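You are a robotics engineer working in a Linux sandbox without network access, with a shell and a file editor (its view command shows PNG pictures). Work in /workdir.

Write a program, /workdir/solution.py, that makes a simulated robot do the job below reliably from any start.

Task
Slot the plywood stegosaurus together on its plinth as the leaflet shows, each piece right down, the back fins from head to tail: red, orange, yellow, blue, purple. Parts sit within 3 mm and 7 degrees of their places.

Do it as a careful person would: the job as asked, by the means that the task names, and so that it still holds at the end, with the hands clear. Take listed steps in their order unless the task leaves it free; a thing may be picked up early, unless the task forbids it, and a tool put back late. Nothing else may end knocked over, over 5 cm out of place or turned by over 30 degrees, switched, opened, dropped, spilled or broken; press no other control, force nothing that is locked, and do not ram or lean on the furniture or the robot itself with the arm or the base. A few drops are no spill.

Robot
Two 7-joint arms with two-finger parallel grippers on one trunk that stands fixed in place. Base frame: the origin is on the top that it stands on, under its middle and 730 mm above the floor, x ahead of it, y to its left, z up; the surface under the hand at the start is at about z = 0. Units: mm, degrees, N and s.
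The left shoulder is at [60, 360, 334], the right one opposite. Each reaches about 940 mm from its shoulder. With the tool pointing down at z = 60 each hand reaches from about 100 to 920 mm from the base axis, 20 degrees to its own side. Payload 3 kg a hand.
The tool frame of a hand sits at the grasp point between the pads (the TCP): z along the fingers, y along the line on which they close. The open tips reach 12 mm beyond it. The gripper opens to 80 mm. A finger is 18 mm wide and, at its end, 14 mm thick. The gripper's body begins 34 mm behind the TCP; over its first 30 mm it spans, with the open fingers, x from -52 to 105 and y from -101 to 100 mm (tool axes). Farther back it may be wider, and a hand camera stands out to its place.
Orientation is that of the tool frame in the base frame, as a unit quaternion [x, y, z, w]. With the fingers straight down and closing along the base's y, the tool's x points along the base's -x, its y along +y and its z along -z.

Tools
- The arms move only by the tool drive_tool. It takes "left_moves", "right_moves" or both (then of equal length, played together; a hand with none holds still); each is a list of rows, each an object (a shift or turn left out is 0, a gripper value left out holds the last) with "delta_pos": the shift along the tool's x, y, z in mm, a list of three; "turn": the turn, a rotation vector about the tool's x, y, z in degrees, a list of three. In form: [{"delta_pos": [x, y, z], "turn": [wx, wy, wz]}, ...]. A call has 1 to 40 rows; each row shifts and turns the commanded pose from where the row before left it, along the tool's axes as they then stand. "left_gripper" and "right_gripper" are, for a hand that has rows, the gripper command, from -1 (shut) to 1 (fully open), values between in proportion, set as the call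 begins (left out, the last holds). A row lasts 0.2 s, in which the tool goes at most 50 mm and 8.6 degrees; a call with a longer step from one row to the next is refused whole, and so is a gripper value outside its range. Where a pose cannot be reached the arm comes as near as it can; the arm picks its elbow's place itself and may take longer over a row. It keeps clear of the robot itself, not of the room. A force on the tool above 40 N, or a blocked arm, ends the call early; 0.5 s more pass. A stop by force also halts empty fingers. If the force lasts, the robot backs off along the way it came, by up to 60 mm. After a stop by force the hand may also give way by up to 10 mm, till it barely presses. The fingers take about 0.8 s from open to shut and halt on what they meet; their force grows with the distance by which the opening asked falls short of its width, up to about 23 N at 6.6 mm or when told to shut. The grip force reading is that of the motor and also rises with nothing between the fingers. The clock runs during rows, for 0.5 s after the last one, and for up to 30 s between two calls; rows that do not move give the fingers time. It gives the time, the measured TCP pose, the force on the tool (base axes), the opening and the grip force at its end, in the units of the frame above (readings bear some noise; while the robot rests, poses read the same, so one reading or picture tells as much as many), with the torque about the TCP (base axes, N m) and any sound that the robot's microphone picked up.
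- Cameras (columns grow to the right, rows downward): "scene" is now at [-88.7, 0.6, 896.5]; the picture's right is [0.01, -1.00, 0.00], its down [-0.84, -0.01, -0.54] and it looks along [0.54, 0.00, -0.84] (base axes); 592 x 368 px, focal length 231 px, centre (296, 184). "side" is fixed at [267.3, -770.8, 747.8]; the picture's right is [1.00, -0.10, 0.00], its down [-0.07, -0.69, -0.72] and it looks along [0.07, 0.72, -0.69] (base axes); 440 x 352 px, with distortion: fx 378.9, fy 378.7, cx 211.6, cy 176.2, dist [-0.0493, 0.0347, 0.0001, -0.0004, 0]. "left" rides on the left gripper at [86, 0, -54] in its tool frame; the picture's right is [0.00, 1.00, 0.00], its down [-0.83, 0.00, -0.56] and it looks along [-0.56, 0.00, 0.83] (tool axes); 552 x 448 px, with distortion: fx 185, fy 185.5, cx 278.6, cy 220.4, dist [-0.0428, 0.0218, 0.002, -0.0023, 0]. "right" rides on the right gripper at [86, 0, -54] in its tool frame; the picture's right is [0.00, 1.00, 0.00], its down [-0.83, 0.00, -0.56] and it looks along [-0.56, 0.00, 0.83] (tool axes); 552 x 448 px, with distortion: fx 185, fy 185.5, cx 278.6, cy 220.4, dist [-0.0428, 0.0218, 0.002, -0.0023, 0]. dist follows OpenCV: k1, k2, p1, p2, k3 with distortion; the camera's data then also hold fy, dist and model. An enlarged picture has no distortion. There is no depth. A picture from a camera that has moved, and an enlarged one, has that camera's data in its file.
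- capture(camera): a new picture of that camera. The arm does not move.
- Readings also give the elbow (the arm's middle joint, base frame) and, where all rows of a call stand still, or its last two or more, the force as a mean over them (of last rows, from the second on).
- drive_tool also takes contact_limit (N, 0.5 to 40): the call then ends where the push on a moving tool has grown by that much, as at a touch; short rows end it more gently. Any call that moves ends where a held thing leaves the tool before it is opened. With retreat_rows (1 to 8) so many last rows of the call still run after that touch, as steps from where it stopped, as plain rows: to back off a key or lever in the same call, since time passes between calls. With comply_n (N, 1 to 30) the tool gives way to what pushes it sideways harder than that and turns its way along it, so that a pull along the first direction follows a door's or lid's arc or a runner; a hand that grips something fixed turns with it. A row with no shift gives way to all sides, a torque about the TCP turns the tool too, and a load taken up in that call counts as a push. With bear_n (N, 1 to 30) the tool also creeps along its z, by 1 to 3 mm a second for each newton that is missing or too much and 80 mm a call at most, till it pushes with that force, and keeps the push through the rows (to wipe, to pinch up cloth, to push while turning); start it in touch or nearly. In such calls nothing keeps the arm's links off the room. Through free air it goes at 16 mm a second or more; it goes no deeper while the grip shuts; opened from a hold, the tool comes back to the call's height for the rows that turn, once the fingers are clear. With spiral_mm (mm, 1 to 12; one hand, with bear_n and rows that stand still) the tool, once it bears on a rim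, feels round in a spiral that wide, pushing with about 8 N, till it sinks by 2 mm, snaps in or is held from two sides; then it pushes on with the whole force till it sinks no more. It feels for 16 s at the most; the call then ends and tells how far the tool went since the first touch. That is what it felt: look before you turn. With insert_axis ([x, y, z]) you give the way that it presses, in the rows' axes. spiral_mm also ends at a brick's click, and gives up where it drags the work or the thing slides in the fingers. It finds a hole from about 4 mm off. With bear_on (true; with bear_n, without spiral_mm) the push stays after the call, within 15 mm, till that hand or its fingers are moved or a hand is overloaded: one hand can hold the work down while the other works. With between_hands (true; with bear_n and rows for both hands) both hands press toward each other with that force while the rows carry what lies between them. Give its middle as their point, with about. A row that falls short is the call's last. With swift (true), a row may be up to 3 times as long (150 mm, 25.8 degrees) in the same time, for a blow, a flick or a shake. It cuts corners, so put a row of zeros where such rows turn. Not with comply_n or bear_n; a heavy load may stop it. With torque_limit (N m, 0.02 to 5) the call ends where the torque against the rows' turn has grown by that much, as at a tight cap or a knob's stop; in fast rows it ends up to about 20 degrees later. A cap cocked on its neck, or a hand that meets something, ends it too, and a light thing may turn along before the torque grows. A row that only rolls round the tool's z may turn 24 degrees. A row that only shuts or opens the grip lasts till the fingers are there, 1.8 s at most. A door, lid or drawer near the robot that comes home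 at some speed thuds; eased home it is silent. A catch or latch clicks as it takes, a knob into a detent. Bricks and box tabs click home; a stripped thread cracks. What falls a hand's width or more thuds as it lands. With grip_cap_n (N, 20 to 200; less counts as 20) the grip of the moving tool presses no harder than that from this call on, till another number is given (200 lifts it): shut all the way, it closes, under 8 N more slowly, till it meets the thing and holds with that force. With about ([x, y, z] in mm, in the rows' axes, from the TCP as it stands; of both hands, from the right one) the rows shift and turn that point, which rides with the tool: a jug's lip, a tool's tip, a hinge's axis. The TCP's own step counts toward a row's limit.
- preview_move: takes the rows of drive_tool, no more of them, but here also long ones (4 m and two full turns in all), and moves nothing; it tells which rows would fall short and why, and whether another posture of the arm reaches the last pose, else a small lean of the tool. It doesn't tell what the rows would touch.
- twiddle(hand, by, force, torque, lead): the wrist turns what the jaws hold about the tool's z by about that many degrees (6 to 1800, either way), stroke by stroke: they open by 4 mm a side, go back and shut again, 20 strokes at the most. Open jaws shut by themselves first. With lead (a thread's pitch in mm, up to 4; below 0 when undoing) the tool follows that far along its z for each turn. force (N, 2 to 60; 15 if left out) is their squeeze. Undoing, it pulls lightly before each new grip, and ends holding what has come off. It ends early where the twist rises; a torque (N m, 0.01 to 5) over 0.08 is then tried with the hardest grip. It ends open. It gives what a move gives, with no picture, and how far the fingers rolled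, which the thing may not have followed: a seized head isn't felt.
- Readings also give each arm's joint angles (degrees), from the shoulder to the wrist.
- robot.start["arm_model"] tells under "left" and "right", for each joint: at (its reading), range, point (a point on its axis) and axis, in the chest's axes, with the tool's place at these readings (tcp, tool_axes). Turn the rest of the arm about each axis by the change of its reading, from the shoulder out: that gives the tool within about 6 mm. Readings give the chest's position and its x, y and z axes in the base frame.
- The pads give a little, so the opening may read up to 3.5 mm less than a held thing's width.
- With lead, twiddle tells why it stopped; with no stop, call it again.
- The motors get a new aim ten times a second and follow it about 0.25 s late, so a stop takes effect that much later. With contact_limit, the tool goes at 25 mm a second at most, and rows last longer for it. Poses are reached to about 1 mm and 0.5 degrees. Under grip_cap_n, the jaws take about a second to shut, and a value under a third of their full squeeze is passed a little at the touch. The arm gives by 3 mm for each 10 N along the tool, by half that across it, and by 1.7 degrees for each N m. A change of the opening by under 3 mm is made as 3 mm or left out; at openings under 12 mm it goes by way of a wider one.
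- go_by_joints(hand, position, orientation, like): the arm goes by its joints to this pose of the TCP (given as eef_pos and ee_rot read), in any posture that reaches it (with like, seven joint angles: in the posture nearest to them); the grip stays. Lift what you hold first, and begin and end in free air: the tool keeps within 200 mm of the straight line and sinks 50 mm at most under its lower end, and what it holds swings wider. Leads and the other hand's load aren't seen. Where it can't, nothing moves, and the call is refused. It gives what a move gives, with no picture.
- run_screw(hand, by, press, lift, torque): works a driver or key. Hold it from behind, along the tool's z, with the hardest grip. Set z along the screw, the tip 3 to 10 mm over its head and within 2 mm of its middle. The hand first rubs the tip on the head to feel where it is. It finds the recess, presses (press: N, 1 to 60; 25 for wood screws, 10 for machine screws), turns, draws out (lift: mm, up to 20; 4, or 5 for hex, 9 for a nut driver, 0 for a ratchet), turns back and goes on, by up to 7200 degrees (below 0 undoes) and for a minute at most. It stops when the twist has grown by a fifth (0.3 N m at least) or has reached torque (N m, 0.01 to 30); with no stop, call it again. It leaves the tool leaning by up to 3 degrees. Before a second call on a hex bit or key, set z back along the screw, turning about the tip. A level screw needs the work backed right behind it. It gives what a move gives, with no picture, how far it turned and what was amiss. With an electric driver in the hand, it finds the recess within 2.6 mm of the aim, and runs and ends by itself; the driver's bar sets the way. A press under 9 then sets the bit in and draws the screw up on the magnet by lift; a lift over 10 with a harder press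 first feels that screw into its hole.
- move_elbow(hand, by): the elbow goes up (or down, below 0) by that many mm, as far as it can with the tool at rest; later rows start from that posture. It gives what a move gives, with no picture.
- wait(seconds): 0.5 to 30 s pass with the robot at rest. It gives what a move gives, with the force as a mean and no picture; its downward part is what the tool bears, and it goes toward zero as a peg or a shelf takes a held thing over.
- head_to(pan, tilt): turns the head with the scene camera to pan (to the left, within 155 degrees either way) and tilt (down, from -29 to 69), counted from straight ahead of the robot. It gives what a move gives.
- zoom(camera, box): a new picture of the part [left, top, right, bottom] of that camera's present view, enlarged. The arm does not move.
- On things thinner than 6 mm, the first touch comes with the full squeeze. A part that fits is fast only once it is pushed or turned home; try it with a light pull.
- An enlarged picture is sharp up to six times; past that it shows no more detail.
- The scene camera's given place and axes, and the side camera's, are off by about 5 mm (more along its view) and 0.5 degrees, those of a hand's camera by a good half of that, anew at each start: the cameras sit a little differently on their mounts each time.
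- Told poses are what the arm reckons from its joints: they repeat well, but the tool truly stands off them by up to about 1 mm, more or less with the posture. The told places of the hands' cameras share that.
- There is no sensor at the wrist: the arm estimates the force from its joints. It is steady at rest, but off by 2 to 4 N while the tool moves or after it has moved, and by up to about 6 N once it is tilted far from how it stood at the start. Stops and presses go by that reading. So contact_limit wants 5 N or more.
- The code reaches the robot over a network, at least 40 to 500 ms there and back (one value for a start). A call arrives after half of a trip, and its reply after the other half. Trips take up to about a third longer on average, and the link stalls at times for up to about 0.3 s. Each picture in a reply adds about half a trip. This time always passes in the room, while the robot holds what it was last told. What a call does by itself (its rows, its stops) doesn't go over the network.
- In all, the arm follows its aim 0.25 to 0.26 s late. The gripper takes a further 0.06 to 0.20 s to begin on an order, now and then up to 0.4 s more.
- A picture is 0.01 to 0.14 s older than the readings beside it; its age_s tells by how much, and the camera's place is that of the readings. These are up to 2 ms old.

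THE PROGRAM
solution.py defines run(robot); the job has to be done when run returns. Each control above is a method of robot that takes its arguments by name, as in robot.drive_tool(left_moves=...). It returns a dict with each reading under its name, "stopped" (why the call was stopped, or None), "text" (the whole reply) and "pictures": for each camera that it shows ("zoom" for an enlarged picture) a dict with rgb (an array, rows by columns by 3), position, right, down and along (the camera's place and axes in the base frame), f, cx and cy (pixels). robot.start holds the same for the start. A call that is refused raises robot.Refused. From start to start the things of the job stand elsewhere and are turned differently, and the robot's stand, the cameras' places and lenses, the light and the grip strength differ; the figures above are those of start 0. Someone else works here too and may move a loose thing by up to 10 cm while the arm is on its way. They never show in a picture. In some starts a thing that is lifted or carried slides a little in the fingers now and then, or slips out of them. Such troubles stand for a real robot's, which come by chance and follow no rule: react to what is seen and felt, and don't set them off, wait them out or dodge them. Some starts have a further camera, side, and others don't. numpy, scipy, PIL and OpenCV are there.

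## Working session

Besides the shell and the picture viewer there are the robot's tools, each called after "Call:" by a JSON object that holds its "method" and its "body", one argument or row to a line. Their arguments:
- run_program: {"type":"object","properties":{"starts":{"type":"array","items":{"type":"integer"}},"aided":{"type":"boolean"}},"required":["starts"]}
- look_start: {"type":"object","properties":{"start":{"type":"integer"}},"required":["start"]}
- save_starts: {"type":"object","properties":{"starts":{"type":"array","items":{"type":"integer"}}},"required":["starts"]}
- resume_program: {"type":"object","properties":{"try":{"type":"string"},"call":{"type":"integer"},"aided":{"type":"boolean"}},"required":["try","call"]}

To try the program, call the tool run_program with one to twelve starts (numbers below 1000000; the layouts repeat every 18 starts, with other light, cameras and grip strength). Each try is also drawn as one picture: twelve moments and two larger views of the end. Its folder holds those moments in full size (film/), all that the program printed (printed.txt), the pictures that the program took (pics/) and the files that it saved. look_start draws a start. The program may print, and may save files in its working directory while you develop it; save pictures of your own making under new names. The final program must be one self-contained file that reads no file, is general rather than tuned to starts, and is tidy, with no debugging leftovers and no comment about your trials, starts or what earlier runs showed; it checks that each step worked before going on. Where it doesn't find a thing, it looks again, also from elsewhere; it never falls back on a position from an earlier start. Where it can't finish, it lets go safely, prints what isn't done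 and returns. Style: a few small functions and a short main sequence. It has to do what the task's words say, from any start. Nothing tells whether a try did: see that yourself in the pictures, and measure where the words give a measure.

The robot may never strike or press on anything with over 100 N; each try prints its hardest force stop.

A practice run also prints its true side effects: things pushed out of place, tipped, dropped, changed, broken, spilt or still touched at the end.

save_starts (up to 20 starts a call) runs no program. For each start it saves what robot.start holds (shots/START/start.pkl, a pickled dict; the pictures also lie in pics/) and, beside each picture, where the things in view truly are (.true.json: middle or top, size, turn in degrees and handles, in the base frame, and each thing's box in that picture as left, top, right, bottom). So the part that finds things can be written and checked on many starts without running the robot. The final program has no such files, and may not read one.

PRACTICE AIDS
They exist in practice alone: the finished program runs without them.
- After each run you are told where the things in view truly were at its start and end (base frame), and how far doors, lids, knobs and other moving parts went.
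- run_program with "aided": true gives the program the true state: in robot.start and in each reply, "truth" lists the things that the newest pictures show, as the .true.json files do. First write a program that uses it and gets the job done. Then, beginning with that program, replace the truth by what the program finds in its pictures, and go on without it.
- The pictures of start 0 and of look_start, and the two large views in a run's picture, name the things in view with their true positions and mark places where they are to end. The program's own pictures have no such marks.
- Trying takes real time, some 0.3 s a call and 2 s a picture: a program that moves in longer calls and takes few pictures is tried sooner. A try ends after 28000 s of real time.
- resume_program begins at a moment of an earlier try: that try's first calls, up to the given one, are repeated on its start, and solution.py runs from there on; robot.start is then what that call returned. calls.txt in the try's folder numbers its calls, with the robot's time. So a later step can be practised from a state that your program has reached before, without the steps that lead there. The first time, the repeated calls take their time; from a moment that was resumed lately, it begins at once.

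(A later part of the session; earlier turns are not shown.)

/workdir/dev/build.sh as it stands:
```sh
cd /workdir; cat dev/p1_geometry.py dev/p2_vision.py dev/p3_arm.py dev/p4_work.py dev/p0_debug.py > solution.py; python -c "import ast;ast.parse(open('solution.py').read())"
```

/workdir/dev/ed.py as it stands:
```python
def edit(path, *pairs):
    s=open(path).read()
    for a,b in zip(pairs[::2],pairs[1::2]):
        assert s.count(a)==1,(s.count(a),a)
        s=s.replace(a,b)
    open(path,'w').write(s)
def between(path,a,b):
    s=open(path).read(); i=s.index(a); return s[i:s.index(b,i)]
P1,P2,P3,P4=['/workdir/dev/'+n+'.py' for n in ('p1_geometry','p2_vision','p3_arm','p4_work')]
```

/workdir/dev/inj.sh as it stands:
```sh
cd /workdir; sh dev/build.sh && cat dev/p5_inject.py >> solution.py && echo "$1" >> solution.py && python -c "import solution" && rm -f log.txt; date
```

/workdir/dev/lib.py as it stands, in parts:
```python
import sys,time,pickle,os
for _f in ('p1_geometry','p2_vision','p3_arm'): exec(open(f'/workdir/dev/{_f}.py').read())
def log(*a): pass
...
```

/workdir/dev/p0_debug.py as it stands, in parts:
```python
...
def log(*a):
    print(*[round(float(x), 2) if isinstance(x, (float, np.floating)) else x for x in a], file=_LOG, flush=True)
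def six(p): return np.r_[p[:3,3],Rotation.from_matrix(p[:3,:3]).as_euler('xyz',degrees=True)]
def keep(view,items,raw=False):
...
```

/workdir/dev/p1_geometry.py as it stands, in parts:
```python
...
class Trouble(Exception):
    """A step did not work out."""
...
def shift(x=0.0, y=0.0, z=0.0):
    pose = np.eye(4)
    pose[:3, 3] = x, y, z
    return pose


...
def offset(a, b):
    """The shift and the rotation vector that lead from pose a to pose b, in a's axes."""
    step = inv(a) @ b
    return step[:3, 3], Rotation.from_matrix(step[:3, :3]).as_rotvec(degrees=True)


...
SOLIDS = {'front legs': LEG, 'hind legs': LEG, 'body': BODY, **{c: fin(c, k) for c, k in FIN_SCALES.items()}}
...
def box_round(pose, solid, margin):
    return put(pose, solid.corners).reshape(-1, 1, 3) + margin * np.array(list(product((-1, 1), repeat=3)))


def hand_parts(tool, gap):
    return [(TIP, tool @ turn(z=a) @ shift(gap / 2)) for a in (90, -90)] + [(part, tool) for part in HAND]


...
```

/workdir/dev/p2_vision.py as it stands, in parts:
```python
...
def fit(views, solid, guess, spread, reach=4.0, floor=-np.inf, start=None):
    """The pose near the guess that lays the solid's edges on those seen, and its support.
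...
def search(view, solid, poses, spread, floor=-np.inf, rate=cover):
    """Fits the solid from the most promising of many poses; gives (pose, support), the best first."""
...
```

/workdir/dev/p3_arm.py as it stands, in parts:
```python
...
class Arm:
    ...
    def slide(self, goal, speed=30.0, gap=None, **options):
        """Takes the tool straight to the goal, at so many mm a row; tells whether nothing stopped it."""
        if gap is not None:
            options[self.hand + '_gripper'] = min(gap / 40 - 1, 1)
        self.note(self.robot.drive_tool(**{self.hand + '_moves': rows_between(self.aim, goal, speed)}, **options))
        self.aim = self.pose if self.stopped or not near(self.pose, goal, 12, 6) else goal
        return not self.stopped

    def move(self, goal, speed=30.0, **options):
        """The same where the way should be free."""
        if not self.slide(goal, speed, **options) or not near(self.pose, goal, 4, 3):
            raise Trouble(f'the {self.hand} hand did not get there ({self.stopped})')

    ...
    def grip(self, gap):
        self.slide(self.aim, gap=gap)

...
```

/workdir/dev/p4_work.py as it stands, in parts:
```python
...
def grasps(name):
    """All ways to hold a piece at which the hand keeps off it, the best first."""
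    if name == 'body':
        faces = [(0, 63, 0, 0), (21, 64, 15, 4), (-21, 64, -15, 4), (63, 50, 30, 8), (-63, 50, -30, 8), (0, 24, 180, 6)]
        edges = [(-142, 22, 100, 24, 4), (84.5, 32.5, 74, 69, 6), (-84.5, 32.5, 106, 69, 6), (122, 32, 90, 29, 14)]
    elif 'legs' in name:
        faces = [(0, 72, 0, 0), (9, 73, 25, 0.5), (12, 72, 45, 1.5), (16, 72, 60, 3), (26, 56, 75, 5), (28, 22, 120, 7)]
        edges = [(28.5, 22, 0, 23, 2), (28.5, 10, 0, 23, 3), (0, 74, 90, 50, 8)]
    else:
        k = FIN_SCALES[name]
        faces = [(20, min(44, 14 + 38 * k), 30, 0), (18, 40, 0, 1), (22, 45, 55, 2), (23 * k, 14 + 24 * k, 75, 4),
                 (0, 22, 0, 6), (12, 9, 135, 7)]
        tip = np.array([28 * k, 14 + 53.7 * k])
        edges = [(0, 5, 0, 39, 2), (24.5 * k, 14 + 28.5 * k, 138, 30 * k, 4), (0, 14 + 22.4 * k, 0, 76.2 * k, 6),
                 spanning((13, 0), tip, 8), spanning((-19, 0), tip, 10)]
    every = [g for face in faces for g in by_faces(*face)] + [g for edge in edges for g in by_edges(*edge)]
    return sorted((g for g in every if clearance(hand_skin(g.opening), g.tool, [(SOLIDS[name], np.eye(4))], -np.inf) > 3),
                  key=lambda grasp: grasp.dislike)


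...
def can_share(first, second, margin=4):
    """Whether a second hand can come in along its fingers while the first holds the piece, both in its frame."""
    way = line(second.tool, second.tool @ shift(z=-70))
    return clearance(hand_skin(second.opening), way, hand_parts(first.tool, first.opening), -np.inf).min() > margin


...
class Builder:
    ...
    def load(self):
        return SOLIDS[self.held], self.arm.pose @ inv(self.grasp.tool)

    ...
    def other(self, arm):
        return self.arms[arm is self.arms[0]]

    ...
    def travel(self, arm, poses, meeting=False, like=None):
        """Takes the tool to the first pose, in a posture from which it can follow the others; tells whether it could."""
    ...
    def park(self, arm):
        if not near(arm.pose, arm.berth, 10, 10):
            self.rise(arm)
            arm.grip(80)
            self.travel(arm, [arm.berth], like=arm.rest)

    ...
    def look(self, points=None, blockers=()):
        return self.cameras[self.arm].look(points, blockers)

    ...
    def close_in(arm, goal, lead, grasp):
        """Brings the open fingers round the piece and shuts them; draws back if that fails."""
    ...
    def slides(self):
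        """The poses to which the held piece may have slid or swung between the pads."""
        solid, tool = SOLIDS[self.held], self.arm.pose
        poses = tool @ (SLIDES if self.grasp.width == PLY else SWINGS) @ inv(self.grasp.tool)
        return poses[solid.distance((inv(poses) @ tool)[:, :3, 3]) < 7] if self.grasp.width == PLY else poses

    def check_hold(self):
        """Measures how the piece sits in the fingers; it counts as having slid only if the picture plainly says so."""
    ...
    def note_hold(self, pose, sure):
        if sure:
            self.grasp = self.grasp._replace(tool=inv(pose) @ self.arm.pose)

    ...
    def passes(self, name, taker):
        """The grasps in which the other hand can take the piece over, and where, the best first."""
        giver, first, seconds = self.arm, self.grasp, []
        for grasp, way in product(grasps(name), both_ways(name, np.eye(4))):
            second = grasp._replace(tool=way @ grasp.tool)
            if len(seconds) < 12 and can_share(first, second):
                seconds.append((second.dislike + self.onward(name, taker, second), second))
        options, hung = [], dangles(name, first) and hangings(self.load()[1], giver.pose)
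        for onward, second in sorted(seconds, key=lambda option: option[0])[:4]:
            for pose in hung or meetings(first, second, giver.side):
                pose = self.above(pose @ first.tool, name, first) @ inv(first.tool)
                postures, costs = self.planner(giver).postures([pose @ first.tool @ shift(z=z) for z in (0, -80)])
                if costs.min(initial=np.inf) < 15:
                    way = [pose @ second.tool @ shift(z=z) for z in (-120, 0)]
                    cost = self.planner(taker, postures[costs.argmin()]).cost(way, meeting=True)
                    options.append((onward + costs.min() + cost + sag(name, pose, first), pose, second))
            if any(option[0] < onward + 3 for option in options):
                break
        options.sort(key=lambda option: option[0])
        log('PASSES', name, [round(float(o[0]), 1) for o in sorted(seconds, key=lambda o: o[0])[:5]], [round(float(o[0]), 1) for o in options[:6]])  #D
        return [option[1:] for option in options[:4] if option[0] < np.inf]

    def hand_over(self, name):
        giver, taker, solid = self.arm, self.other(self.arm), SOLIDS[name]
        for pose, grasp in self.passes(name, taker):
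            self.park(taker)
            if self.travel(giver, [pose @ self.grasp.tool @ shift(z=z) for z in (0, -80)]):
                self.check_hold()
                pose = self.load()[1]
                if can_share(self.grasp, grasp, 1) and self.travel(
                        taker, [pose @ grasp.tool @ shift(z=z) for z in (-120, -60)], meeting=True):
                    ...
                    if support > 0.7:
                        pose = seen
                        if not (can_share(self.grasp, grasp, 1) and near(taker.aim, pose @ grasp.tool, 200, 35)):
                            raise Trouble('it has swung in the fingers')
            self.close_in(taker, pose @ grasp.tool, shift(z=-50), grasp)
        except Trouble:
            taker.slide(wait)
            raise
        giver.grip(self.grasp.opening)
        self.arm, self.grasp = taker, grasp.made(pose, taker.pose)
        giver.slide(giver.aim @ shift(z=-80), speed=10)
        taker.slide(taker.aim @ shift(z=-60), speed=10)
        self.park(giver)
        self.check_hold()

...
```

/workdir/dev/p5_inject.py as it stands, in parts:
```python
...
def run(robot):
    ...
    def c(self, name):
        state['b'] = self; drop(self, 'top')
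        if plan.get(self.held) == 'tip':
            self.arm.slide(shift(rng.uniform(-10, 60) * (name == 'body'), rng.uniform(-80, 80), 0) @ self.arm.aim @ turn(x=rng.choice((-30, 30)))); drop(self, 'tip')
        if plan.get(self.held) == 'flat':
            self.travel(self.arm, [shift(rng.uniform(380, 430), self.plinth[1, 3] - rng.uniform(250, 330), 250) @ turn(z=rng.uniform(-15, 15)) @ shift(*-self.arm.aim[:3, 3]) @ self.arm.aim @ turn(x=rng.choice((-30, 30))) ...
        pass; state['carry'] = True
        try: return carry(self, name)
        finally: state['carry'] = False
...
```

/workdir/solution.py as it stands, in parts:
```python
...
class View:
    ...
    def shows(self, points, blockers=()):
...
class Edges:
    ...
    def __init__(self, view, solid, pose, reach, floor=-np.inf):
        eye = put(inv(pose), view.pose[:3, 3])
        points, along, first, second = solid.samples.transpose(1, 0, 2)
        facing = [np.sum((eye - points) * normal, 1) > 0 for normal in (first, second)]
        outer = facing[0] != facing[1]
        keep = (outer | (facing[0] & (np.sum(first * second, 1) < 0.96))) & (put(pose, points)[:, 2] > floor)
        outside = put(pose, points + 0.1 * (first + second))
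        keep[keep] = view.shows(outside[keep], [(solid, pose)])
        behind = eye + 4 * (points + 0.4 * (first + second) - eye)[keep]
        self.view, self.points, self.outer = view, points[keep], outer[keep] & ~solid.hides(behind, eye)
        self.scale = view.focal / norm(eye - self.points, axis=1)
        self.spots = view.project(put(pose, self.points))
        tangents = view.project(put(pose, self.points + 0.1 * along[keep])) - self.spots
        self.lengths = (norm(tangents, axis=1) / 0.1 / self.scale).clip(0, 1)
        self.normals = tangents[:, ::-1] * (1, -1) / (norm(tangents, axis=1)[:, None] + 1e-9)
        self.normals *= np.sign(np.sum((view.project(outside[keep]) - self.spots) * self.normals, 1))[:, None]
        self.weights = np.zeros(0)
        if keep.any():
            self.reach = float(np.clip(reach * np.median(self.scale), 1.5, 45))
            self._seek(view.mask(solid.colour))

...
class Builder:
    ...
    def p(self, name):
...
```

```bash
cd /workdir && python - <<'EOF'
exec(open('dev/ed.py').read())
old=between(P4,"    def hand_over(self, name):","        giver.grip(self.grasp.opening)")
new='''    def meet(self, name, taker):
        """Brings the hands together; gives the piece's pose and the grasp in which it is to be taken."""
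        for pose, grasp in self.passes(name, taker):
            self.park(taker)
            if self.travel(self.arm, [pose @ self.grasp.tool @ shift(z=z) for z in (0, -80)]):
                self.check_hold()
                pose = self.load()[1]
                way = [pose @ grasp.tool @ shift(z=z) for z in (-120, -60)]
                if can_share(self.grasp, grasp, 1) and self.travel(taker, way, meeting=True):
                    return pose, grasp
        raise Trouble('the hands cannot meet')

    def eye(self, taker, pose, reach):
        """The held piece's pose as the hand that is to take it sees it."""
        solid = SOLIDS[self.held]
        view = self.cameras[taker].look(box_round(pose, solid, 12), hand_parts(self.arm.pose, self.arm.gap + 1))
        seen, support = fit([view], solid, pose, (reach / 2,) * 3 + (reach,) * 3, reach)
        log('  taker sees', np.concatenate(offset(pose, seen)), support); keep(view, [(solid, seen)], True)  #D
        if support > 0.4:
            return seen
        for seen, support in search(view, solid, self.slides(), (3,) * 6)[:1]:
            log('  SWUNG', np.concatenate(offset(pose, seen)), support); keep(view, [(solid, seen)], True)  #D
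            if support > 0.7:
                self.note_hold(seen, True)
                raise Trouble('it has swung in the fingers')
        return pose

    def hand_over(self, name):
        giver, taker = self.arm, self.other(self.arm)
        pose, grasp = self.meet(name, taker)
        log('  meet', six(pose), six(grasp.tool), grasp.width)  #D
        try:
            for back, reach in ((120, 6), (60, 2)):
                taker.move(pose @ grasp.tool @ shift(z=-back), gap=80 if back > 100 else grasp.opening + 10)
                pose = self.eye(taker, pose, reach)
            self.close_in(taker, pose @ grasp.tool, shift(z=-50), grasp)
        except Trouble:
            taker.slide(pose @ grasp.tool @ shift(z=-120))
            raise
'''
edit(P4,old,new)
EOF
sh dev/inj.sh "MODES=['flat','tip']; CHANCE={'*':0,'body':1}; SHOVE=0; DEFER=0; MOVE=0; MOVEP=0; ONLY_BODY=6"
```

```text
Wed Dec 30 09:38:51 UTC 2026
```

Call:
{"method": "run_program", "body": {
  "starts": [216,217,218,219],
  "aided": true
}}

```text
start 216: the program ran to its end; ended at 845 s after 601 calls; force stops 0; side effects: none; picture: runs/034_start216/film.png
truly, at the start (base frame, mm): leg piece middle [231.0, 245.0, 62.0], turned 16.0 degrees; leg piece middle [246.0, 191.0, 62.0], turned 16.0 degrees; stegosaurus body middle [426.0, 13.0, 57.0], turned -83.0 degrees; red back fin middle [321.0, -295.0, 38.0], turned 17.0 degrees; orange back fin middle [359.0, -421.0, 42.0], turned 17.0 degrees; yellow back fin middle [333.0, -337.0, 46.0], turned 17.0 degrees; blue back fin middle [308.0, -253.0, 44.0], turned 17.0 degrees; purple back fin middle [346.0, -379.0, 40.0], turned 17.0 degrees; stegosaurus leaflet middle [597.0, 265.0, 133.0], turned -94.0 degrees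; body rack middle [426.0, 16.0, 12.0], turned 7.0 degrees; fin rack middle [333.0, -337.0, 12.0], turned -73.0 degrees; slate plinth middle [290.0, -50.0, 15.0], turned -90.0 degrees; leg rack middle [238.0, 218.0, 12.0], turned -74.0 degrees
truly, at the end (base frame, mm): leg piece middle [290.0, -100.0, 66.0], turned 0.0 degrees; leg piece middle [290.0, -2.0, 66.0], turned 180.0 degrees; stegosaurus body middle [273.0, 70.0, 61.0], turned 58.0 degrees; red back fin middle [303.0, -299.0, 38.0], turned 16.0 degrees; orange back fin middle [331.0, -429.0, 42.0], turned 18.0 degrees; yellow back fin middle [235.0, -306.0, 5.0], turned 136.0 degrees; blue back fin middle [227.0, -239.0, 5.0], turned 82.0 degrees; purple back fin middle [329.0, -384.0, 40.0], turned 15.0 degrees
LOST front legs [246. 190. 217.]
LOST body [ 389. -312.  250.]
LOST body [ 445. -425.  422.]
LOST body [ 442. -383.  428.]
LOST body [330.  98. 462.]

start 217: the program ran to its end; ended at 746 s after 456 calls; force stops 0; side effects: none; picture: runs/034_start217/film.png
truly, at the start (base frame, mm): leg piece middle [209.0, 182.0, 62.0], turned 16.0 degrees; leg piece middle [224.0, 128.0, 62.0], turned 16.0 degrees; stegosaurus body middle [436.0, -38.0, 57.0], turned -87.0 degrees; red back fin middle [347.0, -336.0, 38.0], turned -26.0 degrees; orange back fin middle [288.0, -455.0, 42.0], turned -26.0 degrees; yellow back fin middle [327.0, -376.0, 46.0], turned -26.0 degrees; blue back fin middle [366.0, -297.0, 44.0], turned -26.0 degrees; purple back fin middle [308.0, -415.0, 40.0], turned -26.0 degrees; stegosaurus leaflet middle [607.0, 206.0, 133.0], turned -90.0 degrees; body rack middle [436.0, -35.0, 12.0], turned 3.0 degrees; fin rack middle [327.0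, -376.0, 12.0], turned -116.0 degrees; slate plinth middle [290.0, -50.0, 15.0], turned -90.0 degrees; letter p type block middle [340.0, -830.0, 12.0], turned -90.0 degrees
truly, at the end (base frame, mm): leg piece middle [290.0, -100.0, 66.0], turned -180.0 degrees; leg piece middle [290.0, 2.0, 66.0], turned 0.0 degrees; stegosaurus body middle [239.0, -51.0, 70.0], turned 28.0 degrees; red back fin middle [347.0, -336.0, 38.0], turned -26.0 degrees; orange back fin middle [288.0, -455.0, 42.0], turned -26.0 degrees; yellow back fin middle [327.0, -376.0, 46.0], turned -26.0 degrees; blue back fin middle [366.0, -297.0, 44.0], turned -26.0 degrees; purple back fin middle [308.0, -415.0, 40.0], turned -26.0 degrees; body rack middle [407.0, -49.0, 12.0], turned 12.0 degrees; slate plinth middle [290.0, -50.0, 15.0], turned -90.0 degrees; leg rack middle [216.0, 155.0, 12.0], turned -74.0 degrees; stegosaurus leaflet middle [637.0, 212.0, 133.0], turned -83.0 degrees; fin rack middle [327.0, -376.0, 12.0], turned -116.0 degrees
LOST body [466. -48. 210.]
LOST body [ 330. -100.  404.]

start 218: the program ran to its end; ended at 740 s after 462 calls; force stops 0; side effects: none; picture: runs/034_start218/film.png
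truly, at the start (base frame, mm): leg piece middle [194.0, 189.0, 62.0], turned 19.0 degrees; leg piece middle [212.0, 136.0, 62.0], turned 19.0 degrees; stegosaurus body middle [411.0, 2.0, 57.0], turned -91.0 degrees; red back fin middle [274.0, -312.0, 38.0], turned -13.0 degrees; orange back fin middle [243.0, -440.0, 42.0], turned -13.0 degrees; yellow back fin middle [263.0, -354.0, 46.0], turned -13.0 degrees; blue back fin middle [284.0, -269.0, 44.0], turned -13.0 degrees; purple back fin middle [253.0, -397.0, 40.0], turned -13.0 degrees; stegosaurus leaflet middle [591.0, 256.0, 133.0], turned -93.0 degrees; body rack middle [411.0, 5.0, 12.0], turned -1.0 degrees; fin rack middle [263.0, -354.0, 12.0], turned -103.0 degrees; slate plinth middle [290.0, -50.0, 15.0], turned -90.0 degrees
truly, at the end (base frame, mm): leg piece middle [290.0, -100.0, 66.0], turned 0.0 degrees; leg piece middle [290.0, 0.0, 66.0], turned 0.0 degrees; stegosaurus body middle [366.0, 336.0, 5.0], turned -58.0 degrees; red back fin middle [273.0, -312.0, 38.0], turned -13.0 degrees; orange back fin middle [243.0, -440.0, 42.0], turned -13.0 degrees; yellow back fin middle [259.0, -354.0, 46.0], turned -12.0 degrees; blue back fin middle [275.0, -267.0, 44.0], turned -13.0 degrees; purple back fin middle [253.0, -397.0, 40.0], turned -13.0 degrees; stegosaurus leaflet middle [591.0, 256.0, 133.0], turned -93.0 degrees; letter p type block middle [340.0, -830.0, 12.0], turned -90.0 degrees; letter o type block middle [240.0, -830.0, 12.0], turned -90.0 degrees; fin rack middle [263.0, -354.0, 12.0], turned -103.0 degrees; star type block middle [140.0, -830.0, 12.0], turned -90.0 degrees; letter d type block middle [340.0, -905.0, 12.0], turned -90.0 degrees; star type block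 middle [240.0, -905.0, 12.0], turned -90.0 degrees
LOST body [ 428. -308.  250.]
LOST body [404. 278. 381.]

start 219: the program ran to its end; ended at 633 s after 447 calls; force stops 0; side effects: none; picture: runs/034_start219/film.png
truly, at the start (base frame, mm): leg piece middle [131.0, 203.0, 62.0], turned 12.0 degrees; leg piece middle [144.0, 148.0, 62.0], turned 12.0 degrees; stegosaurus body middle [385.0, -74.0, 57.0], turned -89.0 degrees; red back fin middle [293.0, -371.0, 38.0], turned 6.0 degrees; orange back fin middle [306.0, -503.0, 42.0], turned 6.0 degrees; yellow back fin middle [297.0, -415.0, 46.0], turned 6.0 degrees; blue back fin middle [288.0, -328.0, 44.0], turned 6.0 degrees; purple back fin middle [302.0, -459.0, 40.0], turned 6.0 degrees; fin rack middle [297.0, -415.0, 12.0], turned -84.0 degrees; body rack middle [385.0, -71.0, 12.0], turned 1.0 degrees; stegosaurus leaflet middle [552.0, 217.0, 133.0], turned -92.0 degrees; slate plinth middle [240.0, -100.0, 15.0], turned -90.0 degrees
truly, at the end (base frame, mm): leg piece middle [240.0, -50.0, 66.0], turned 0.0 degrees; leg piece middle [240.0, -150.0, 66.0], turned 0.0 degrees; stegosaurus body middle [240.0, -102.0, 120.0], turned -90.0 degrees; red back fin middle [212.0, -380.0, 26.0], turned -174.0 degrees; orange back fin middle [246.0, -503.0, 29.0], turned 29.0 degrees; yellow back fin middle [215.0, -425.0, 33.0], turned 6.0 degrees; blue back fin middle [289.0, -297.0, 44.0], turned 6.0 degrees; purple back fin middle [237.0, -466.0, 27.0], turned 5.0 degrees; slate plinth middle [240.0, -100.0, 15.0], turned -90.0 degrees; body rack middle [385.0, -71.0, 12.0], turned 1.0 degrees; fin rack middle [296.0, -385.0, 12.0], turned -85.0 degrees; leg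 rack middle [137.0, 177.0, 12.0], turned -77.0 degrees; stegosaurus leaflet middle [552.0, 217.0, 133.0], turned -92.0 degrees
LOST body [ 419. -419.  250.]
LOST body [ 361. -360.  398.]
```

```bash
cd /workdir && for s in 216 217 218 219; do echo == $s; grep -v '(k' runs/034_start$s/log.txt | cut -c1-170 | awk '/INJECT/{f=1} f' | grep -E 'INJECT|TROUBLE|STOP|chose|gripped|SLID|hold|meet|taker|SWUNG|PASSES|SHOVE|SET|PREVIEW|seated' | head -40; done
```

```text
== 216
INJECT body flat [ 389.4 -312.   250.2]
TROUBLE body injected drop [ 389.3 -312.   250.1] 0.0
  chose right [ 434.58 -299.85    5.35   71.87   -0.07  -73.18] [122.    11.31  32.    90.     0.    20.  ] 29 [10.83 24.78 53.56]
  gripped 29.4 29 [-2.1 -1.9 -0.5] [ 0.1  -0.45  1.32 -0.06 -0.02 -0.11]
    STOP right stopped in row 5 (right hand): the held thing left the tool; the commanded pose is now the measured one [ 444.1 -424.6  140.8] 0.0 [-1.3 -2.1 -1.6] 500.3 N
TROUBLE body it slipped out of the fingers [ 445.1 -424.9  422.5] 0.0
SHOVE body right [ 397.93 -421.17   26.45  180.    -20.    150.  ] [ 0. 38.]
TROUBLE body it had to be shoved into the open [ 397.2 -421.1  227.4] 0.0
SHOVE body right [ 452.62 -485.89   24.24  180.      0.     45.  ] [-9.84 36.71]
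TROUBLE body it had to be shoved into the open [ 445.7 -458.8  224.1] 0.0
  chose right [ 436.55 -257.53    5.24   74.63   -0.03  -74.84] [122.    11.31  32.    90.     0.    20.  ] 29 [ 9.05 23.74 54.35]
  gripped 29.4 29 [-2.3 -0.3  0.5] [ 0.29  0.32  2.23  0.18 -0.06 -0.03]
    STOP right stopped in row 6 (right hand): the held thing left the tool; the commanded pose is now the measured one [ 441.3 -384.2  158.5] 0.0 [-3.1 -1.6 -1.2] 706.7 N
TROUBLE body it slipped out of the fingers [ 441.6 -383.4  427.8] 0.0
  chose right [ 454.7  -246.36    5.41   90.3    -0.06  -75.62] [-142.     11.31   22.    -93.45    9.39  159.72] 24 [  1.27 -20.47  56.39]
  gripped 22.9 24 [-1.6 -0.8  1.9] [ 0.14 -0.37  2.19 -0.04 -0.24 -0.14]
  hold [ 1.19  0.34  0.39  0.45 -1.89 -0.96] 0.95 22.7
PASSES body [0.0, 0.0, 1.5, 1.5, 3.0] [21.7, 49.7, 53.2, inf, inf, inf]
  hold [ 0.4   0.07 -0.32 -0.07 -0.36 -0.15] 0.98 22.7
    STOP left stopped (right hand): the held thing left the tool; the commanded pose is now the measured one [334.  252.4 321.1] 80.0 [-2.9 -1.2 -0.7] 821.6 None
TROUBLE body the left arm was stopped on its way (stopped (right hand): the held thing left the tool; the commanded pose is now the measured one) [330.2  98.2 461.3] 22.7
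== 217
INJECT body tip [465.9 -48.6 210.1]
TROUBLE body injected drop [465.9 -48.4 210.1] 0.0
SHOVE body right [546.01  14.12  13.5  180.     0.   180.  ] [  0. -38.]
TROUBLE body it had to be shoved into the open [545.9  15.  226.4] 0.0
SHOVE body right [546.27  13.58  13.5  180.     0.   180.  ] [  0. -38.]
TROUBLE body it had to be shoved into the open [548.   13.3 225. ] 0.0
SHOVE body right [546.2  13.6  13.5 180.    0.  180. ] [   0. -128.]
TROUBLE body it had to be shoved into the open [ 546.5 -104.3  226.7] 0.0
  chose right [ 474.86 -203.33    4.95  -89.94   -0.08  -73.96] [-84.5  -8.8  32.5 -90.  -16.    0. ] 69 [-0.08  0.06 60.  ]
  gripped 68.3 69 [1.1 2.5 0.7] [ 0.27 -0.09  1.26  0.31  0.08  0.22]
  SLID [-3.56 -0.18  0.23  0.18  1.93  7.86] 0.99 66.3
PASSES body [0.0, 0.0, 1.5, 1.5, 3.0] [0.3, 0.3, 1.0, 13.7, 18.6, 18.6]
    STOP right stopped in row 9 (right hand): the held thing left the tool; the commanded pose is now the measured one [430.1 -36.2 403.4] 12.9 [-0.4  1.6 -1.8] 662.1 Non
TROUBLE body it slipped out of the fingers [ 330.  -100.3  403.5] 0.0
SHOVE body right [ 395.93   20.62   52.94 -180.    -52.    -90.  ] [-32.91 -19.  ]
TROUBLE body it had to be shoved into the open [372.2   6.7 233.7] 0.0
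== 218
INJECT body flat [ 428.5 -307.6  249.9]
TROUBLE body injected drop [ 428.5 -307.6  249.8] 0.0
  chose right [ 392.84 -334.89    5.28   74.52   -0.11 -101.49] [-142.     11.31   22.    -93.45    9.39  159.72] 24 [  7.38 -22.01  55.33]
  gripped 23.0 24 [-0.2 -1.5  3.7] [ 0.04 -0.36  0.22 -0.08  0.05 -0.08]
  hold [ 0.32  0.7   1.78  0.16 -0.15 -0.07] 0.86 22.7
PASSES body [0.0, 0.0, 1.5, 1.5, 3.0] [48.9, inf, inf, inf, inf, inf]
  hold [ 1.01 -0.14  0.53  0.09 -0.95  0.3 ] 0.26 22.7
TROUBLE body the hands cannot meet [401.8 100.  454.2] 22.7
PASSES body [0.0, 0.0, 1.5, 1.5, 3.0] [50.9, inf, inf, inf, inf, inf]
  hold [ 0.97 -0.14  0.55  0.01 -0.87  0.29] 0.26 22.7
TROUBLE body the hands cannot meet [401.8 100.  454.2] 22.7
SET DOWN [359.7 239.3 166.4]
  seated front legs 0.96
  seated hind legs 1.0
  chose left [311.   384.29   5.27  90.08  -0.   100.63] [84.5  11.31 32.5  95.6  15.01 20.74] 69 [  9.28 -18.33  56.37]
  gripped 68.3 69 [ 0.4 -1.   0.9] [-1.52 -0.36  2.01 -0.17  0.12  0.05]
  SLID [  2.95  -0.78   1.57  -2.16 -11.51   3.06] 0.99 66.9
PASSES body [0.0, 0.0, 1.5, 1.5, 3.0] [inf, inf, inf, inf, inf, inf]
TROUBLE body the hands cannot meet [328.8 474.7 387.6] 66.9
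PASSES body [0.0, 0.0, 1.5, 1.5, 3.0] [inf, inf, inf, inf, inf, inf]
TROUBLE body the hands cannot meet [328.8 474.8 387.9] 66.9
SET DOWN [359.4 281.1 171.5]
  seated front legs 0.93
  seated hind legs 0.97
  chose left [390.43 368.14   5.8   90.35  -0.14 -61.55] [84.5  8.8 32.5 90.  16.   0. ] 69 [-0.39 -0.05 60.  ]
  gripped 68.3 69 [-0.1  0.8 -0.1] [ 0.44 -0.17  1.12  0.07  0.01 -0.13]
    STOP left stopped in row 4 (left hand): the held thing left the tool; the commanded pose is now the measured one [403.5 277.9 117.5] 0.0 [-0.3  0.3  0.8] 722.8 None
TROUBLE body it slipped out of the fingers [404.4 278.5 381.7] 0.0
== 219
INJECT body flat [ 419.3 -418.9  249.8]
TROUBLE body injected drop [ 419.4 -418.9  249.7] 0.0
SHOVE body right [ 274.69 -539.25   39.24  180.    -20.    135.  ] [90.51 90.51]
TROUBLE body it had to be shoved into the open [ 357.  -455.7  227.7] 0.0
  chose right [ 445.58 -383.32   16.71   85.94    4.95  -35.64] [-84.5   8.8  32.5  90.  -16.    0. ] 69 [ 6.67  0.44 59.63]
  gripped 66.9 69 [-1.3  1.1 -0.2] [-0.17 -0.56  1.68 -0.04 -0.06 -0.14]
TROUBLE body it slipped out of the fingers [ 360.8 -359.9  398.2] 55.2
  chose right [ 413.45 -217.5     0.7    -0.01   -0.01 -114.15] [  0.   0.  63. 180.   0. 180.] 9 [ 0.  0. 45.]
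  gripped 9.0 9 [-1.2  0.3  0. ] [-0.82 -0.64  1.17 -0.08 -0.33 -0.04]
  hold [ 0.   -0.02  0.1   0.06  0.08  0.05] 1.0 9.0
  SLID [  3.25   0.02  -0.43  -0.03 -29.09   0.06] 0.62 9.0
  hold [-0.55 -0.06  0.   -0.04  0.11  0.08] 0.64 9.0
  seated body 0.98
```

```bash
cd /workdir && python - <<'EOF'
exec(open('dev/ed.py').read())
edit(P4,
"(0, 24, 180, 6)]","(0, 24, 180, 0.5)]",
"edges = [(-142, 22, 100, 24, 4), (84.5, 32.5, 74, 69, 6), (-84.5, 32.5, 106, 69, 6), (122, 32, 90, 29, 14)]",
"edges = [(-142, 22, 100, 24, 4), (84.5, 32.5, 74, 69, 20), (-84.5, 32.5, 106, 69, 20)]",
"for onward, second in sorted(seconds, key=lambda option: option[0])[:4]:","for onward, second in sorted(seconds, key=lambda option: option[0]):")
edit('/workdir/dev/p5_inject.py',"shift(rng.uniform(380, 430), self.plinth[1, 3] - rng.uniform(250, 330), 250)","shift(rng.uniform(490, 520), self.plinth[1, 3] - rng.uniform(150, 250), 200)")
EOF
sh dev/inj.sh "MODES=['flat']; CHANCE={'*':0,'body':1}; SHOVE=0; DEFER=0; MOVE=0; MOVEP=0; ONLY_BODY=5"
```

```text
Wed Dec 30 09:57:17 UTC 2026
```

Call:
{"method": "run_program", "body": {
  "starts": [218,220,221],
  "aided": true
}}

```text
start 218: the program ran to its end; ended at 638 s after 353 calls; force stops 0; side effects: none; picture: runs/035_start218/film.png
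truly, at the start (base frame, mm): leg piece middle [194.0, 189.0, 62.0], turned 19.0 degrees; leg piece middle [212.0, 136.0, 62.0], turned 19.0 degrees; stegosaurus body middle [411.0, 2.0, 57.0], turned -91.0 degrees; red back fin middle [274.0, -312.0, 38.0], turned -13.0 degrees; orange back fin middle [243.0, -440.0, 42.0], turned -13.0 degrees; yellow back fin middle [263.0, -354.0, 46.0], turned -13.0 degrees; blue back fin middle [284.0, -269.0, 44.0], turned -13.0 degrees; purple back fin middle [253.0, -397.0, 40.0], turned -13.0 degrees; stegosaurus leaflet middle [591.0, 256.0, 133.0], turned -93.0 degrees; body rack middle [411.0, 5.0, 12.0], turned -1.0 degrees; fin rack middle [263.0, -354.0, 12.0], turned -103.0 degrees; slate plinth middle [290.0, -50.0, 15.0], turned -90.0 degrees
truly, at the end (base frame, mm): leg piece middle [290.0, -100.0, 66.0], turned 0.0 degrees; leg piece middle [290.0, 0.0, 66.0], turned 0.0 degrees; stegosaurus body middle [637.0, -306.0, 5.0], turned -125.0 degrees; red back fin middle [274.0, -312.0, 38.0], turned -13.0 degrees; orange back fin middle [243.0, -440.0, 42.0], turned -13.0 degrees; yellow back fin middle [263.0, -354.0, 46.0], turned -13.0 degrees; blue back fin middle [284.0, -269.0, 44.0], turned -13.0 degrees; purple back fin middle [253.0, -397.0, 40.0], turned -13.0 degrees; fin rack middle [263.0, -354.0, 12.0], turned -103.0 degrees
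LOST body [ 507. -296.  200.]

start 220: the program ran to its end; ended at 595 s after 406 calls; force stops 0; side effects: none; picture: runs/035_start220/film.png
truly, at the start (base frame, mm): leg piece middle [248.0, 336.0, 62.0], turned 11.0 degrees; leg piece middle [259.0, 282.0, 62.0], turned 11.0 degrees; stegosaurus body middle [417.0, 173.0, 57.0], turned -84.0 degrees; red back fin middle [337.0, -166.0, 38.0], turned 13.0 degrees; orange back fin middle [367.0, -294.0, 42.0], turned 13.0 degrees; yellow back fin middle [347.0, -209.0, 46.0], turned 13.0 degrees; blue back fin middle [327.0, -123.0, 44.0], turned 13.0 degrees; purple back fin middle [357.0, -252.0, 40.0], turned 13.0 degrees; stegosaurus leaflet middle [591.0, 472.0, 133.0], turned -91.0 degrees; body rack middle [417.0, 175.0, 12.0], turned 6.0 degrees; fin rack middle [347.0, -209.0, 12.0], turned -77.0 degrees
truly, at the end (base frame, mm): leg piece middle [290.0, 50.0, 66.0], turned 0.0 degrees; leg piece middle [290.0, 150.0, 66.0], turned 0.0 degrees; stegosaurus body middle [289.0, 98.0, 120.0], turned -90.0 degrees; red back fin middle [337.0, -166.0, 38.0], turned 13.0 degrees; orange back fin middle [367.0, -294.0, 42.0], turned 13.0 degrees; yellow back fin middle [347.0, -209.0, 46.0], turned 13.0 degrees; blue back fin middle [327.0, -123.0, 44.0], turned 13.0 degrees; purple back fin middle [357.0, -252.0, 40.0], turned 13.0 degrees; slate plinth middle [290.0, 100.0, 15.0], turned -90.0 degrees; body rack middle [416.0, 175.0, 12.0], turned 6.0 degrees; leg rack middle [254.0, 309.0, 12.0], turned -79.0 degrees; fin rack middle [347.0, -209.0, 12.0], turned -77.0 degrees; stegosaurus leaflet middle [591.0, 472.0, 133.0], turned -91.0 degrees
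LOST body [ 514. -130.  200.]

start 221: the program ran to its end; ended at 552 s after 438 calls; force stops 0; side effects: none; picture: runs/035_start221/film.png
truly, at the start (base frame, mm): leg piece middle [374.0, 354.0, 62.0], turned -13.0 degrees; leg piece middle [361.0, 300.0, 62.0], turned -13.0 degrees; stegosaurus body middle [439.0, 36.0, 57.0], turned -90.0 degrees; red back fin middle [349.0, -234.0, 38.0], turned 33.0 degrees; orange back fin middle [421.0, -345.0, 42.0], turned 33.0 degrees; yellow back fin middle [373.0, -271.0, 46.0], turned 33.0 degrees; blue back fin middle [325.0, -197.0, 44.0], turned 33.0 degrees; purple back fin middle [397.0, -308.0, 40.0], turned 33.0 degrees; stegosaurus leaflet middle [585.0, 399.0, 133.0], turned -85.0 degrees; leg rack middle [368.0, 327.0, 12.0], turned -103.0 degrees; fin rack middle [373.0, -271.0, 12.0], turned -57.0 degrees; body rack middle [439.0, 39.0, 12.0], turned 0.0 degrees; slate plinth middle [290.0, 50.0, 15.0], turned -90.0 degrees
truly, at the end (base frame, mm): leg piece middle [290.0, 100.0, 66.0], turned 0.0 degrees; leg piece middle [290.0, 0.0, 66.0], turned 0.0 degrees; stegosaurus body middle [290.0, 47.0, 120.0], turned -90.0 degrees; red back fin middle [349.0, -234.0, 38.0], turned 33.0 degrees; orange back fin middle [421.0, -345.0, 42.0], turned 33.0 degrees; yellow back fin middle [373.0, -271.0, 46.0], turned 33.0 degrees; blue back fin middle [325.0, -197.0, 44.0], turned 33.0 degrees; purple back fin middle [397.0, -308.0, 40.0], turned 33.0 degrees; slate plinth middle [290.0, 50.0, 15.0], turned -90.0 degrees; body rack middle [439.0, 39.0, 12.0], turned 0.0 degrees; leg rack middle [368.0, 327.0, 12.0], turned -103.0 degrees; letter p type block middle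 [340.0, -730.0, 12.0], turned -90.0 degrees; letter o type block middle [240.0, -730.0, 12.0], turned -90.0 degrees; fin rack middle [373.0, -271.0, 12.0], turned -57.0 degrees; letter d type block middle [340.0, -805.0, 12.0], turned -90.0 degrees; star type block middle [240.0, -805.0, 12.0], turned -90.0 degrees
LOST hind legs [290.  -1. 188.]
LOST body [ 503. -158.  200.]
```

```bash
cd /workdir && for s in 218 220 221; do echo == $s; grep -v '(k' runs/035_start$s/log.txt | cut -c1-170 | awk '/INJECT/{f=1} f' | grep -E 'INJECT|TROUBLE|STOP|chose|gripped|SLID|hold|meet|taker|SWUNG|PASSES|SHOVE|SET|PREVIEW|seated' | head -40; done
```

```text
== 218
INJECT body flat [ 507.  -296.4  200.2]
TROUBLE body injected drop [ 507.1 -296.5  199.8] 0.0
  chose right [ 524.23 -305.58    4.99  -90.08   -0.2   -95.69] [  84.5   -12.26   32.5    80.66  -13.05 -143.93] 69 [-12.64 -31.81  49.28]
  gripped 52.6 69 [ 0.7 -0.6  2.1] [ 0.56 -0.8   2.69 -0.27 -0.07 -0.11]
TROUBLE body the fingers missed it [ 535.6 -424.1   67. ] 79.5
SHOVE body right [ 530.   -177.03   13.5   180.      0.    165.  ] [  9.84 -36.71]
TROUBLE body it had to be shoved into the open [ 537.2 -204.4  225.6] 0.0
SHOVE body right [ 481.79 -447.78   13.5  -180.      0.   -135.  ] [26.87 26.87]
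TROUBLE body it had to be shoved into the open [ 500.9 -428.4  226.5] 0.0
SHOVE body right [ 497.77 -434.27   13.5  -180.      0.   -135.  ] [26.87 26.87]
TROUBLE body it had to be shoved into the open [ 517.7 -414.1  225.9] 0.0
== 220
INJECT body flat [ 514.2 -129.9  200.3]
TROUBLE body injected drop [ 514.2 -129.9  200.2] 0.0
  chose left [ 472.39 -159.18    4.76   90.02    0.05  -85.79] [-142.     8.8   22.   -90.    10.   180. ] 24 [-0.01 -0.06 60.  ]
  gripped 23.4 24 [-1.1  0.6  0.1] [-0.34  0.57  1.81 -0.07 -0.11  0.03]
  SLID [ 1.86  0.56 -0.09  3.03 -0.69 -0.5 ] 0.92 23.2
PASSES body [0.0, 0.0, 1.5, 1.5, 3.0] [2.5, inf, inf, inf, inf, inf]
  SLID [-0.46 -0.19  0.62 -2.68  0.48 -0.36] 0.92 23.2
  meet [336.69 142.93 321.86 161.1   80.14  65.37] [  0.   0.  63. 180.   0. 180.] 9
  taker sees [-0.5  -6.26  0.92 -0.08  0.04 -2.03] 0.96
  taker sees [ 0.33  0.08 -0.18  0.02 -0.01  0.01] 0.99
  gripped 9.0 9 [-0.3 -2.   3.1] [-0.4   0.11 -0.2  -0.04 -0.16 -0.26]
  hold [ 0.32 -0.11  0.34 -0.    0.02 -0.07] 1.0 9.0
  hold [ 0.07  0.   -0.03  0.02 -0.   -0.02] 0.97 9.0
  hold [ 0.   -0.02 -0.02  0.03 -0.    0.01] 0.97 9.0
  seated body 0.99
== 221
INJECT body flat [ 503.  -157.6  200. ]
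TROUBLE body injected drop [ 503.  -157.6  200. ] 0.0
  chose left [ 518.14 -180.83    0.33    0.31   -0.14 -103.59] [  0.   0.  63. 180.   0. 180.] 9 [ 0.  0. 45.]
  gripped 9.0 9 [-0.5 -1.   1.3] [-0.4   0.55  1.39  0.02  0.1  -0.08]
  hold [ 0.03 -0.07 -0.23  0.02  0.05  0.07] 1.0 9.0
  hold [-0.02 -0.02  0.02 -0.    0.03  0.01] 0.99 9.0
  hold [ 0.01 -0.01  0.03  0.    0.01  0.01] 0.97 9.0
  seated body 1.0
```

```bash
cd /workdir && cat > dev/strip.py <<'EOF'
import ast, sys, re, builtins
parts=[open(f'/workdir/dev/{n}.py').read() for n in ('p1_geometry','p2_vision','p3_arm','p4_work')]
text='\n'.join(p.rstrip('\n')+'\n' for p in parts)
text=''.join(l for l in text.splitlines(True) if not l.rstrip().endswith('#D'))
text=re.sub(r'\n{4,}','\n\n\n',text)
out=sys.argv[1] if len(sys.argv)>1 else '/workdir/solution.py'
open(out,'w').write(text)
tree=ast.parse(text)
assert not re.search(r'\b(log|keep|six)\(',text.replace('view.shows(outside[keep]','')), re.findall(r'.*\b(?:log|keep|six)\(.*',text)
loads={n.id for n in ast.walk(tree) if isinstance(n,ast.Name) and isinstance(n.ctx,ast.Load)}|{n.attr for n in ast.walk(tree) if isinstance(n,ast.Attribute) and isinstance(n.ctx,ast.Load)}
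for n in ast.walk(tree):
    if isinstance(n,(ast.FunctionDef,ast.ClassDef)) and n.name not in loads and not n.name.startswith('__') and n.name!='run': print('unused def',n.name)
    if isinstance(n,ast.alias) and (n.asname or n.name) not in loads: print('unused import',n.name)
    if isinstance(n,ast.Attribute) and isinstance(n.ctx,ast.Store) and n.attr not in loads: print('unused attr',n.attr)
    if isinstance(n,ast.FunctionDef):
        ld={m.id for m in ast.walk(n) if isinstance(m,ast.Name) and isinstance(m.ctx,ast.Load)}
        st={m.id for m in ast.walk(n) if isinstance(m,ast.Name) and isinstance(m.ctx,ast.Store)}|{a.arg for a in n.args.args}
        for v in st-ld-{'_','self'}: print('unused var',n.name,v)
        if n.end_lineno-n.lineno>24: print('long def',n.name,n.end_lineno-n.lineno+1)
for n in tree.body:
    if isinstance(n,ast.Assign):
        for m in ast.walk(n.targets[0]):
            if isinstance(m,ast.Name) and m.id not in loads: print('unused const',m.id)
W=int(sys.argv[2]) if len(sys.argv)>2 else 120
long=[(i,l) for i,l in enumerate(text.splitlines(),1) if len(l)>W]
for i,l in long: print(i,len(l),l.strip()[:100])
print(len(text.splitlines()),'lines')
EOF
python dev/strip.py /tmp/final.py
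```

```text
unused var band floor
long def tumble 28
long def pick 26
129 124 return np.array([(x, y, z) for x, z in rim for y in levels] + [(x, y, z) for x, z in face for y in l
288 122 hit = (abs((hue - middle + 180) % 360 - 180) < width) & (saturation > least) & (saturation * value >
305 140 cv2.polylines(self.mask(solid.colour), [rim], True, 0.3, int(4 * self.focal / norm(self.pose[:3, 3] 
412 122 return best_of([fit(views, solid, guess, spread, reach, floor, guess @ shift(*step)) for step in ste
511 129 turns = turns[parents] * Rotation.from_rotvec(noise[:, :3] * (1, 40 / max(solid.radius, 40), 40 / ma
640 126 centres = np.concatenate([np.stack(links, 1), tcp[:, None] + carried[:, :3] @ tools[:, :3, :3].trans
798 121 """The grasp as it comes out with the piece and the tool at these poses; the pads centre and square 
831 122 faces = [(0, 63, 0, 0), (21, 64, 15, 4), (-21, 64, -15, 4), (63, 50, 30, 8), (-63, 50, -30, 8), (0, 
844 122 return sorted((g for g in every if clearance(hand_skin(g.opening), g.tool, [(SOLIDS[name], np.eye(4)
904 128 return [raised(tool, (np.hypot(x, z) + 165) * abs(np.sin(a))) @ turn(y=np.degrees(a)) for a in np.li
926 123 SLIDES = np.array([shift(x, 0, z) @ turn(y=a) for a in range(-60, 61, 4) for x, z in product(range(-
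972 121 """For each set of points, how far it keeps from the other things, the robot and the leaflet, seen f
976 128 return np.min([taken.query(flat)[0], *bases, flat[..., 0] - 70, 500 - flat[..., 0], 650 - abs(flat[.
989 121 np.concatenate([MAST[:1]] + [balls_of(*thing) for thing in self.hazards() if thing[0].half < 10]),
993 121 """Takes the tool to the first pose, in a posture from which it can follow the others; tells whether
1040 127 tours = [(arm, [self.above(shift(spot[0] + x + 1.6 * lean, spot[1] + y, 200) @ turn(y=180 + lean)) f
1051 127 for arm, (pose,) in self.easiest([(arm, [self.above(shift(*spot[:2], 200) @ turn(z=yaw) @ shift(ahea
1052 123 for arm in self.arms for yaw in range(0, 360, 30) for ahead in (40, -60, -160)]):
1081 176 if support > 0.72 and abs(pose[2, 3] - RACK_FLOOR) < norm((view.pose - pose)[:3, 3]) / 90 and all(no
1151 136 hints = sorted((hint for view in views for hint in stains(view, solid, spot, self.plinth[1, 3])), ke
1198 126 hand_skin(RELEASE), line(seat @ grasp.tool, raised(seat @ grasp.tool, 90)), self.things(but=name)).m
1209 122 finals = (final._replace(tool=way @ final.tool) for final in grasps(name)[:12] if self.fits_seat(nam
1214 121 """The tool's poses high over a piece, before it and at it, if the hand can come down or in along it
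1223 144 and clearance(hand, out, others).min() > 1 and clearance(load, out, others).min() > min(-2, clearanc
1291 143 tracks += [(lack + abs(off) + self.rng.uniform(0, 12), track @ shift(ahead[abs(aside - off) < 15].mi
1517 131 spots = [shift(x, y, 30) @ turn(z=yaw) @ DOWN for x, y, yaw in product(range(200, 420, 40), range(-5
1598 lines
```

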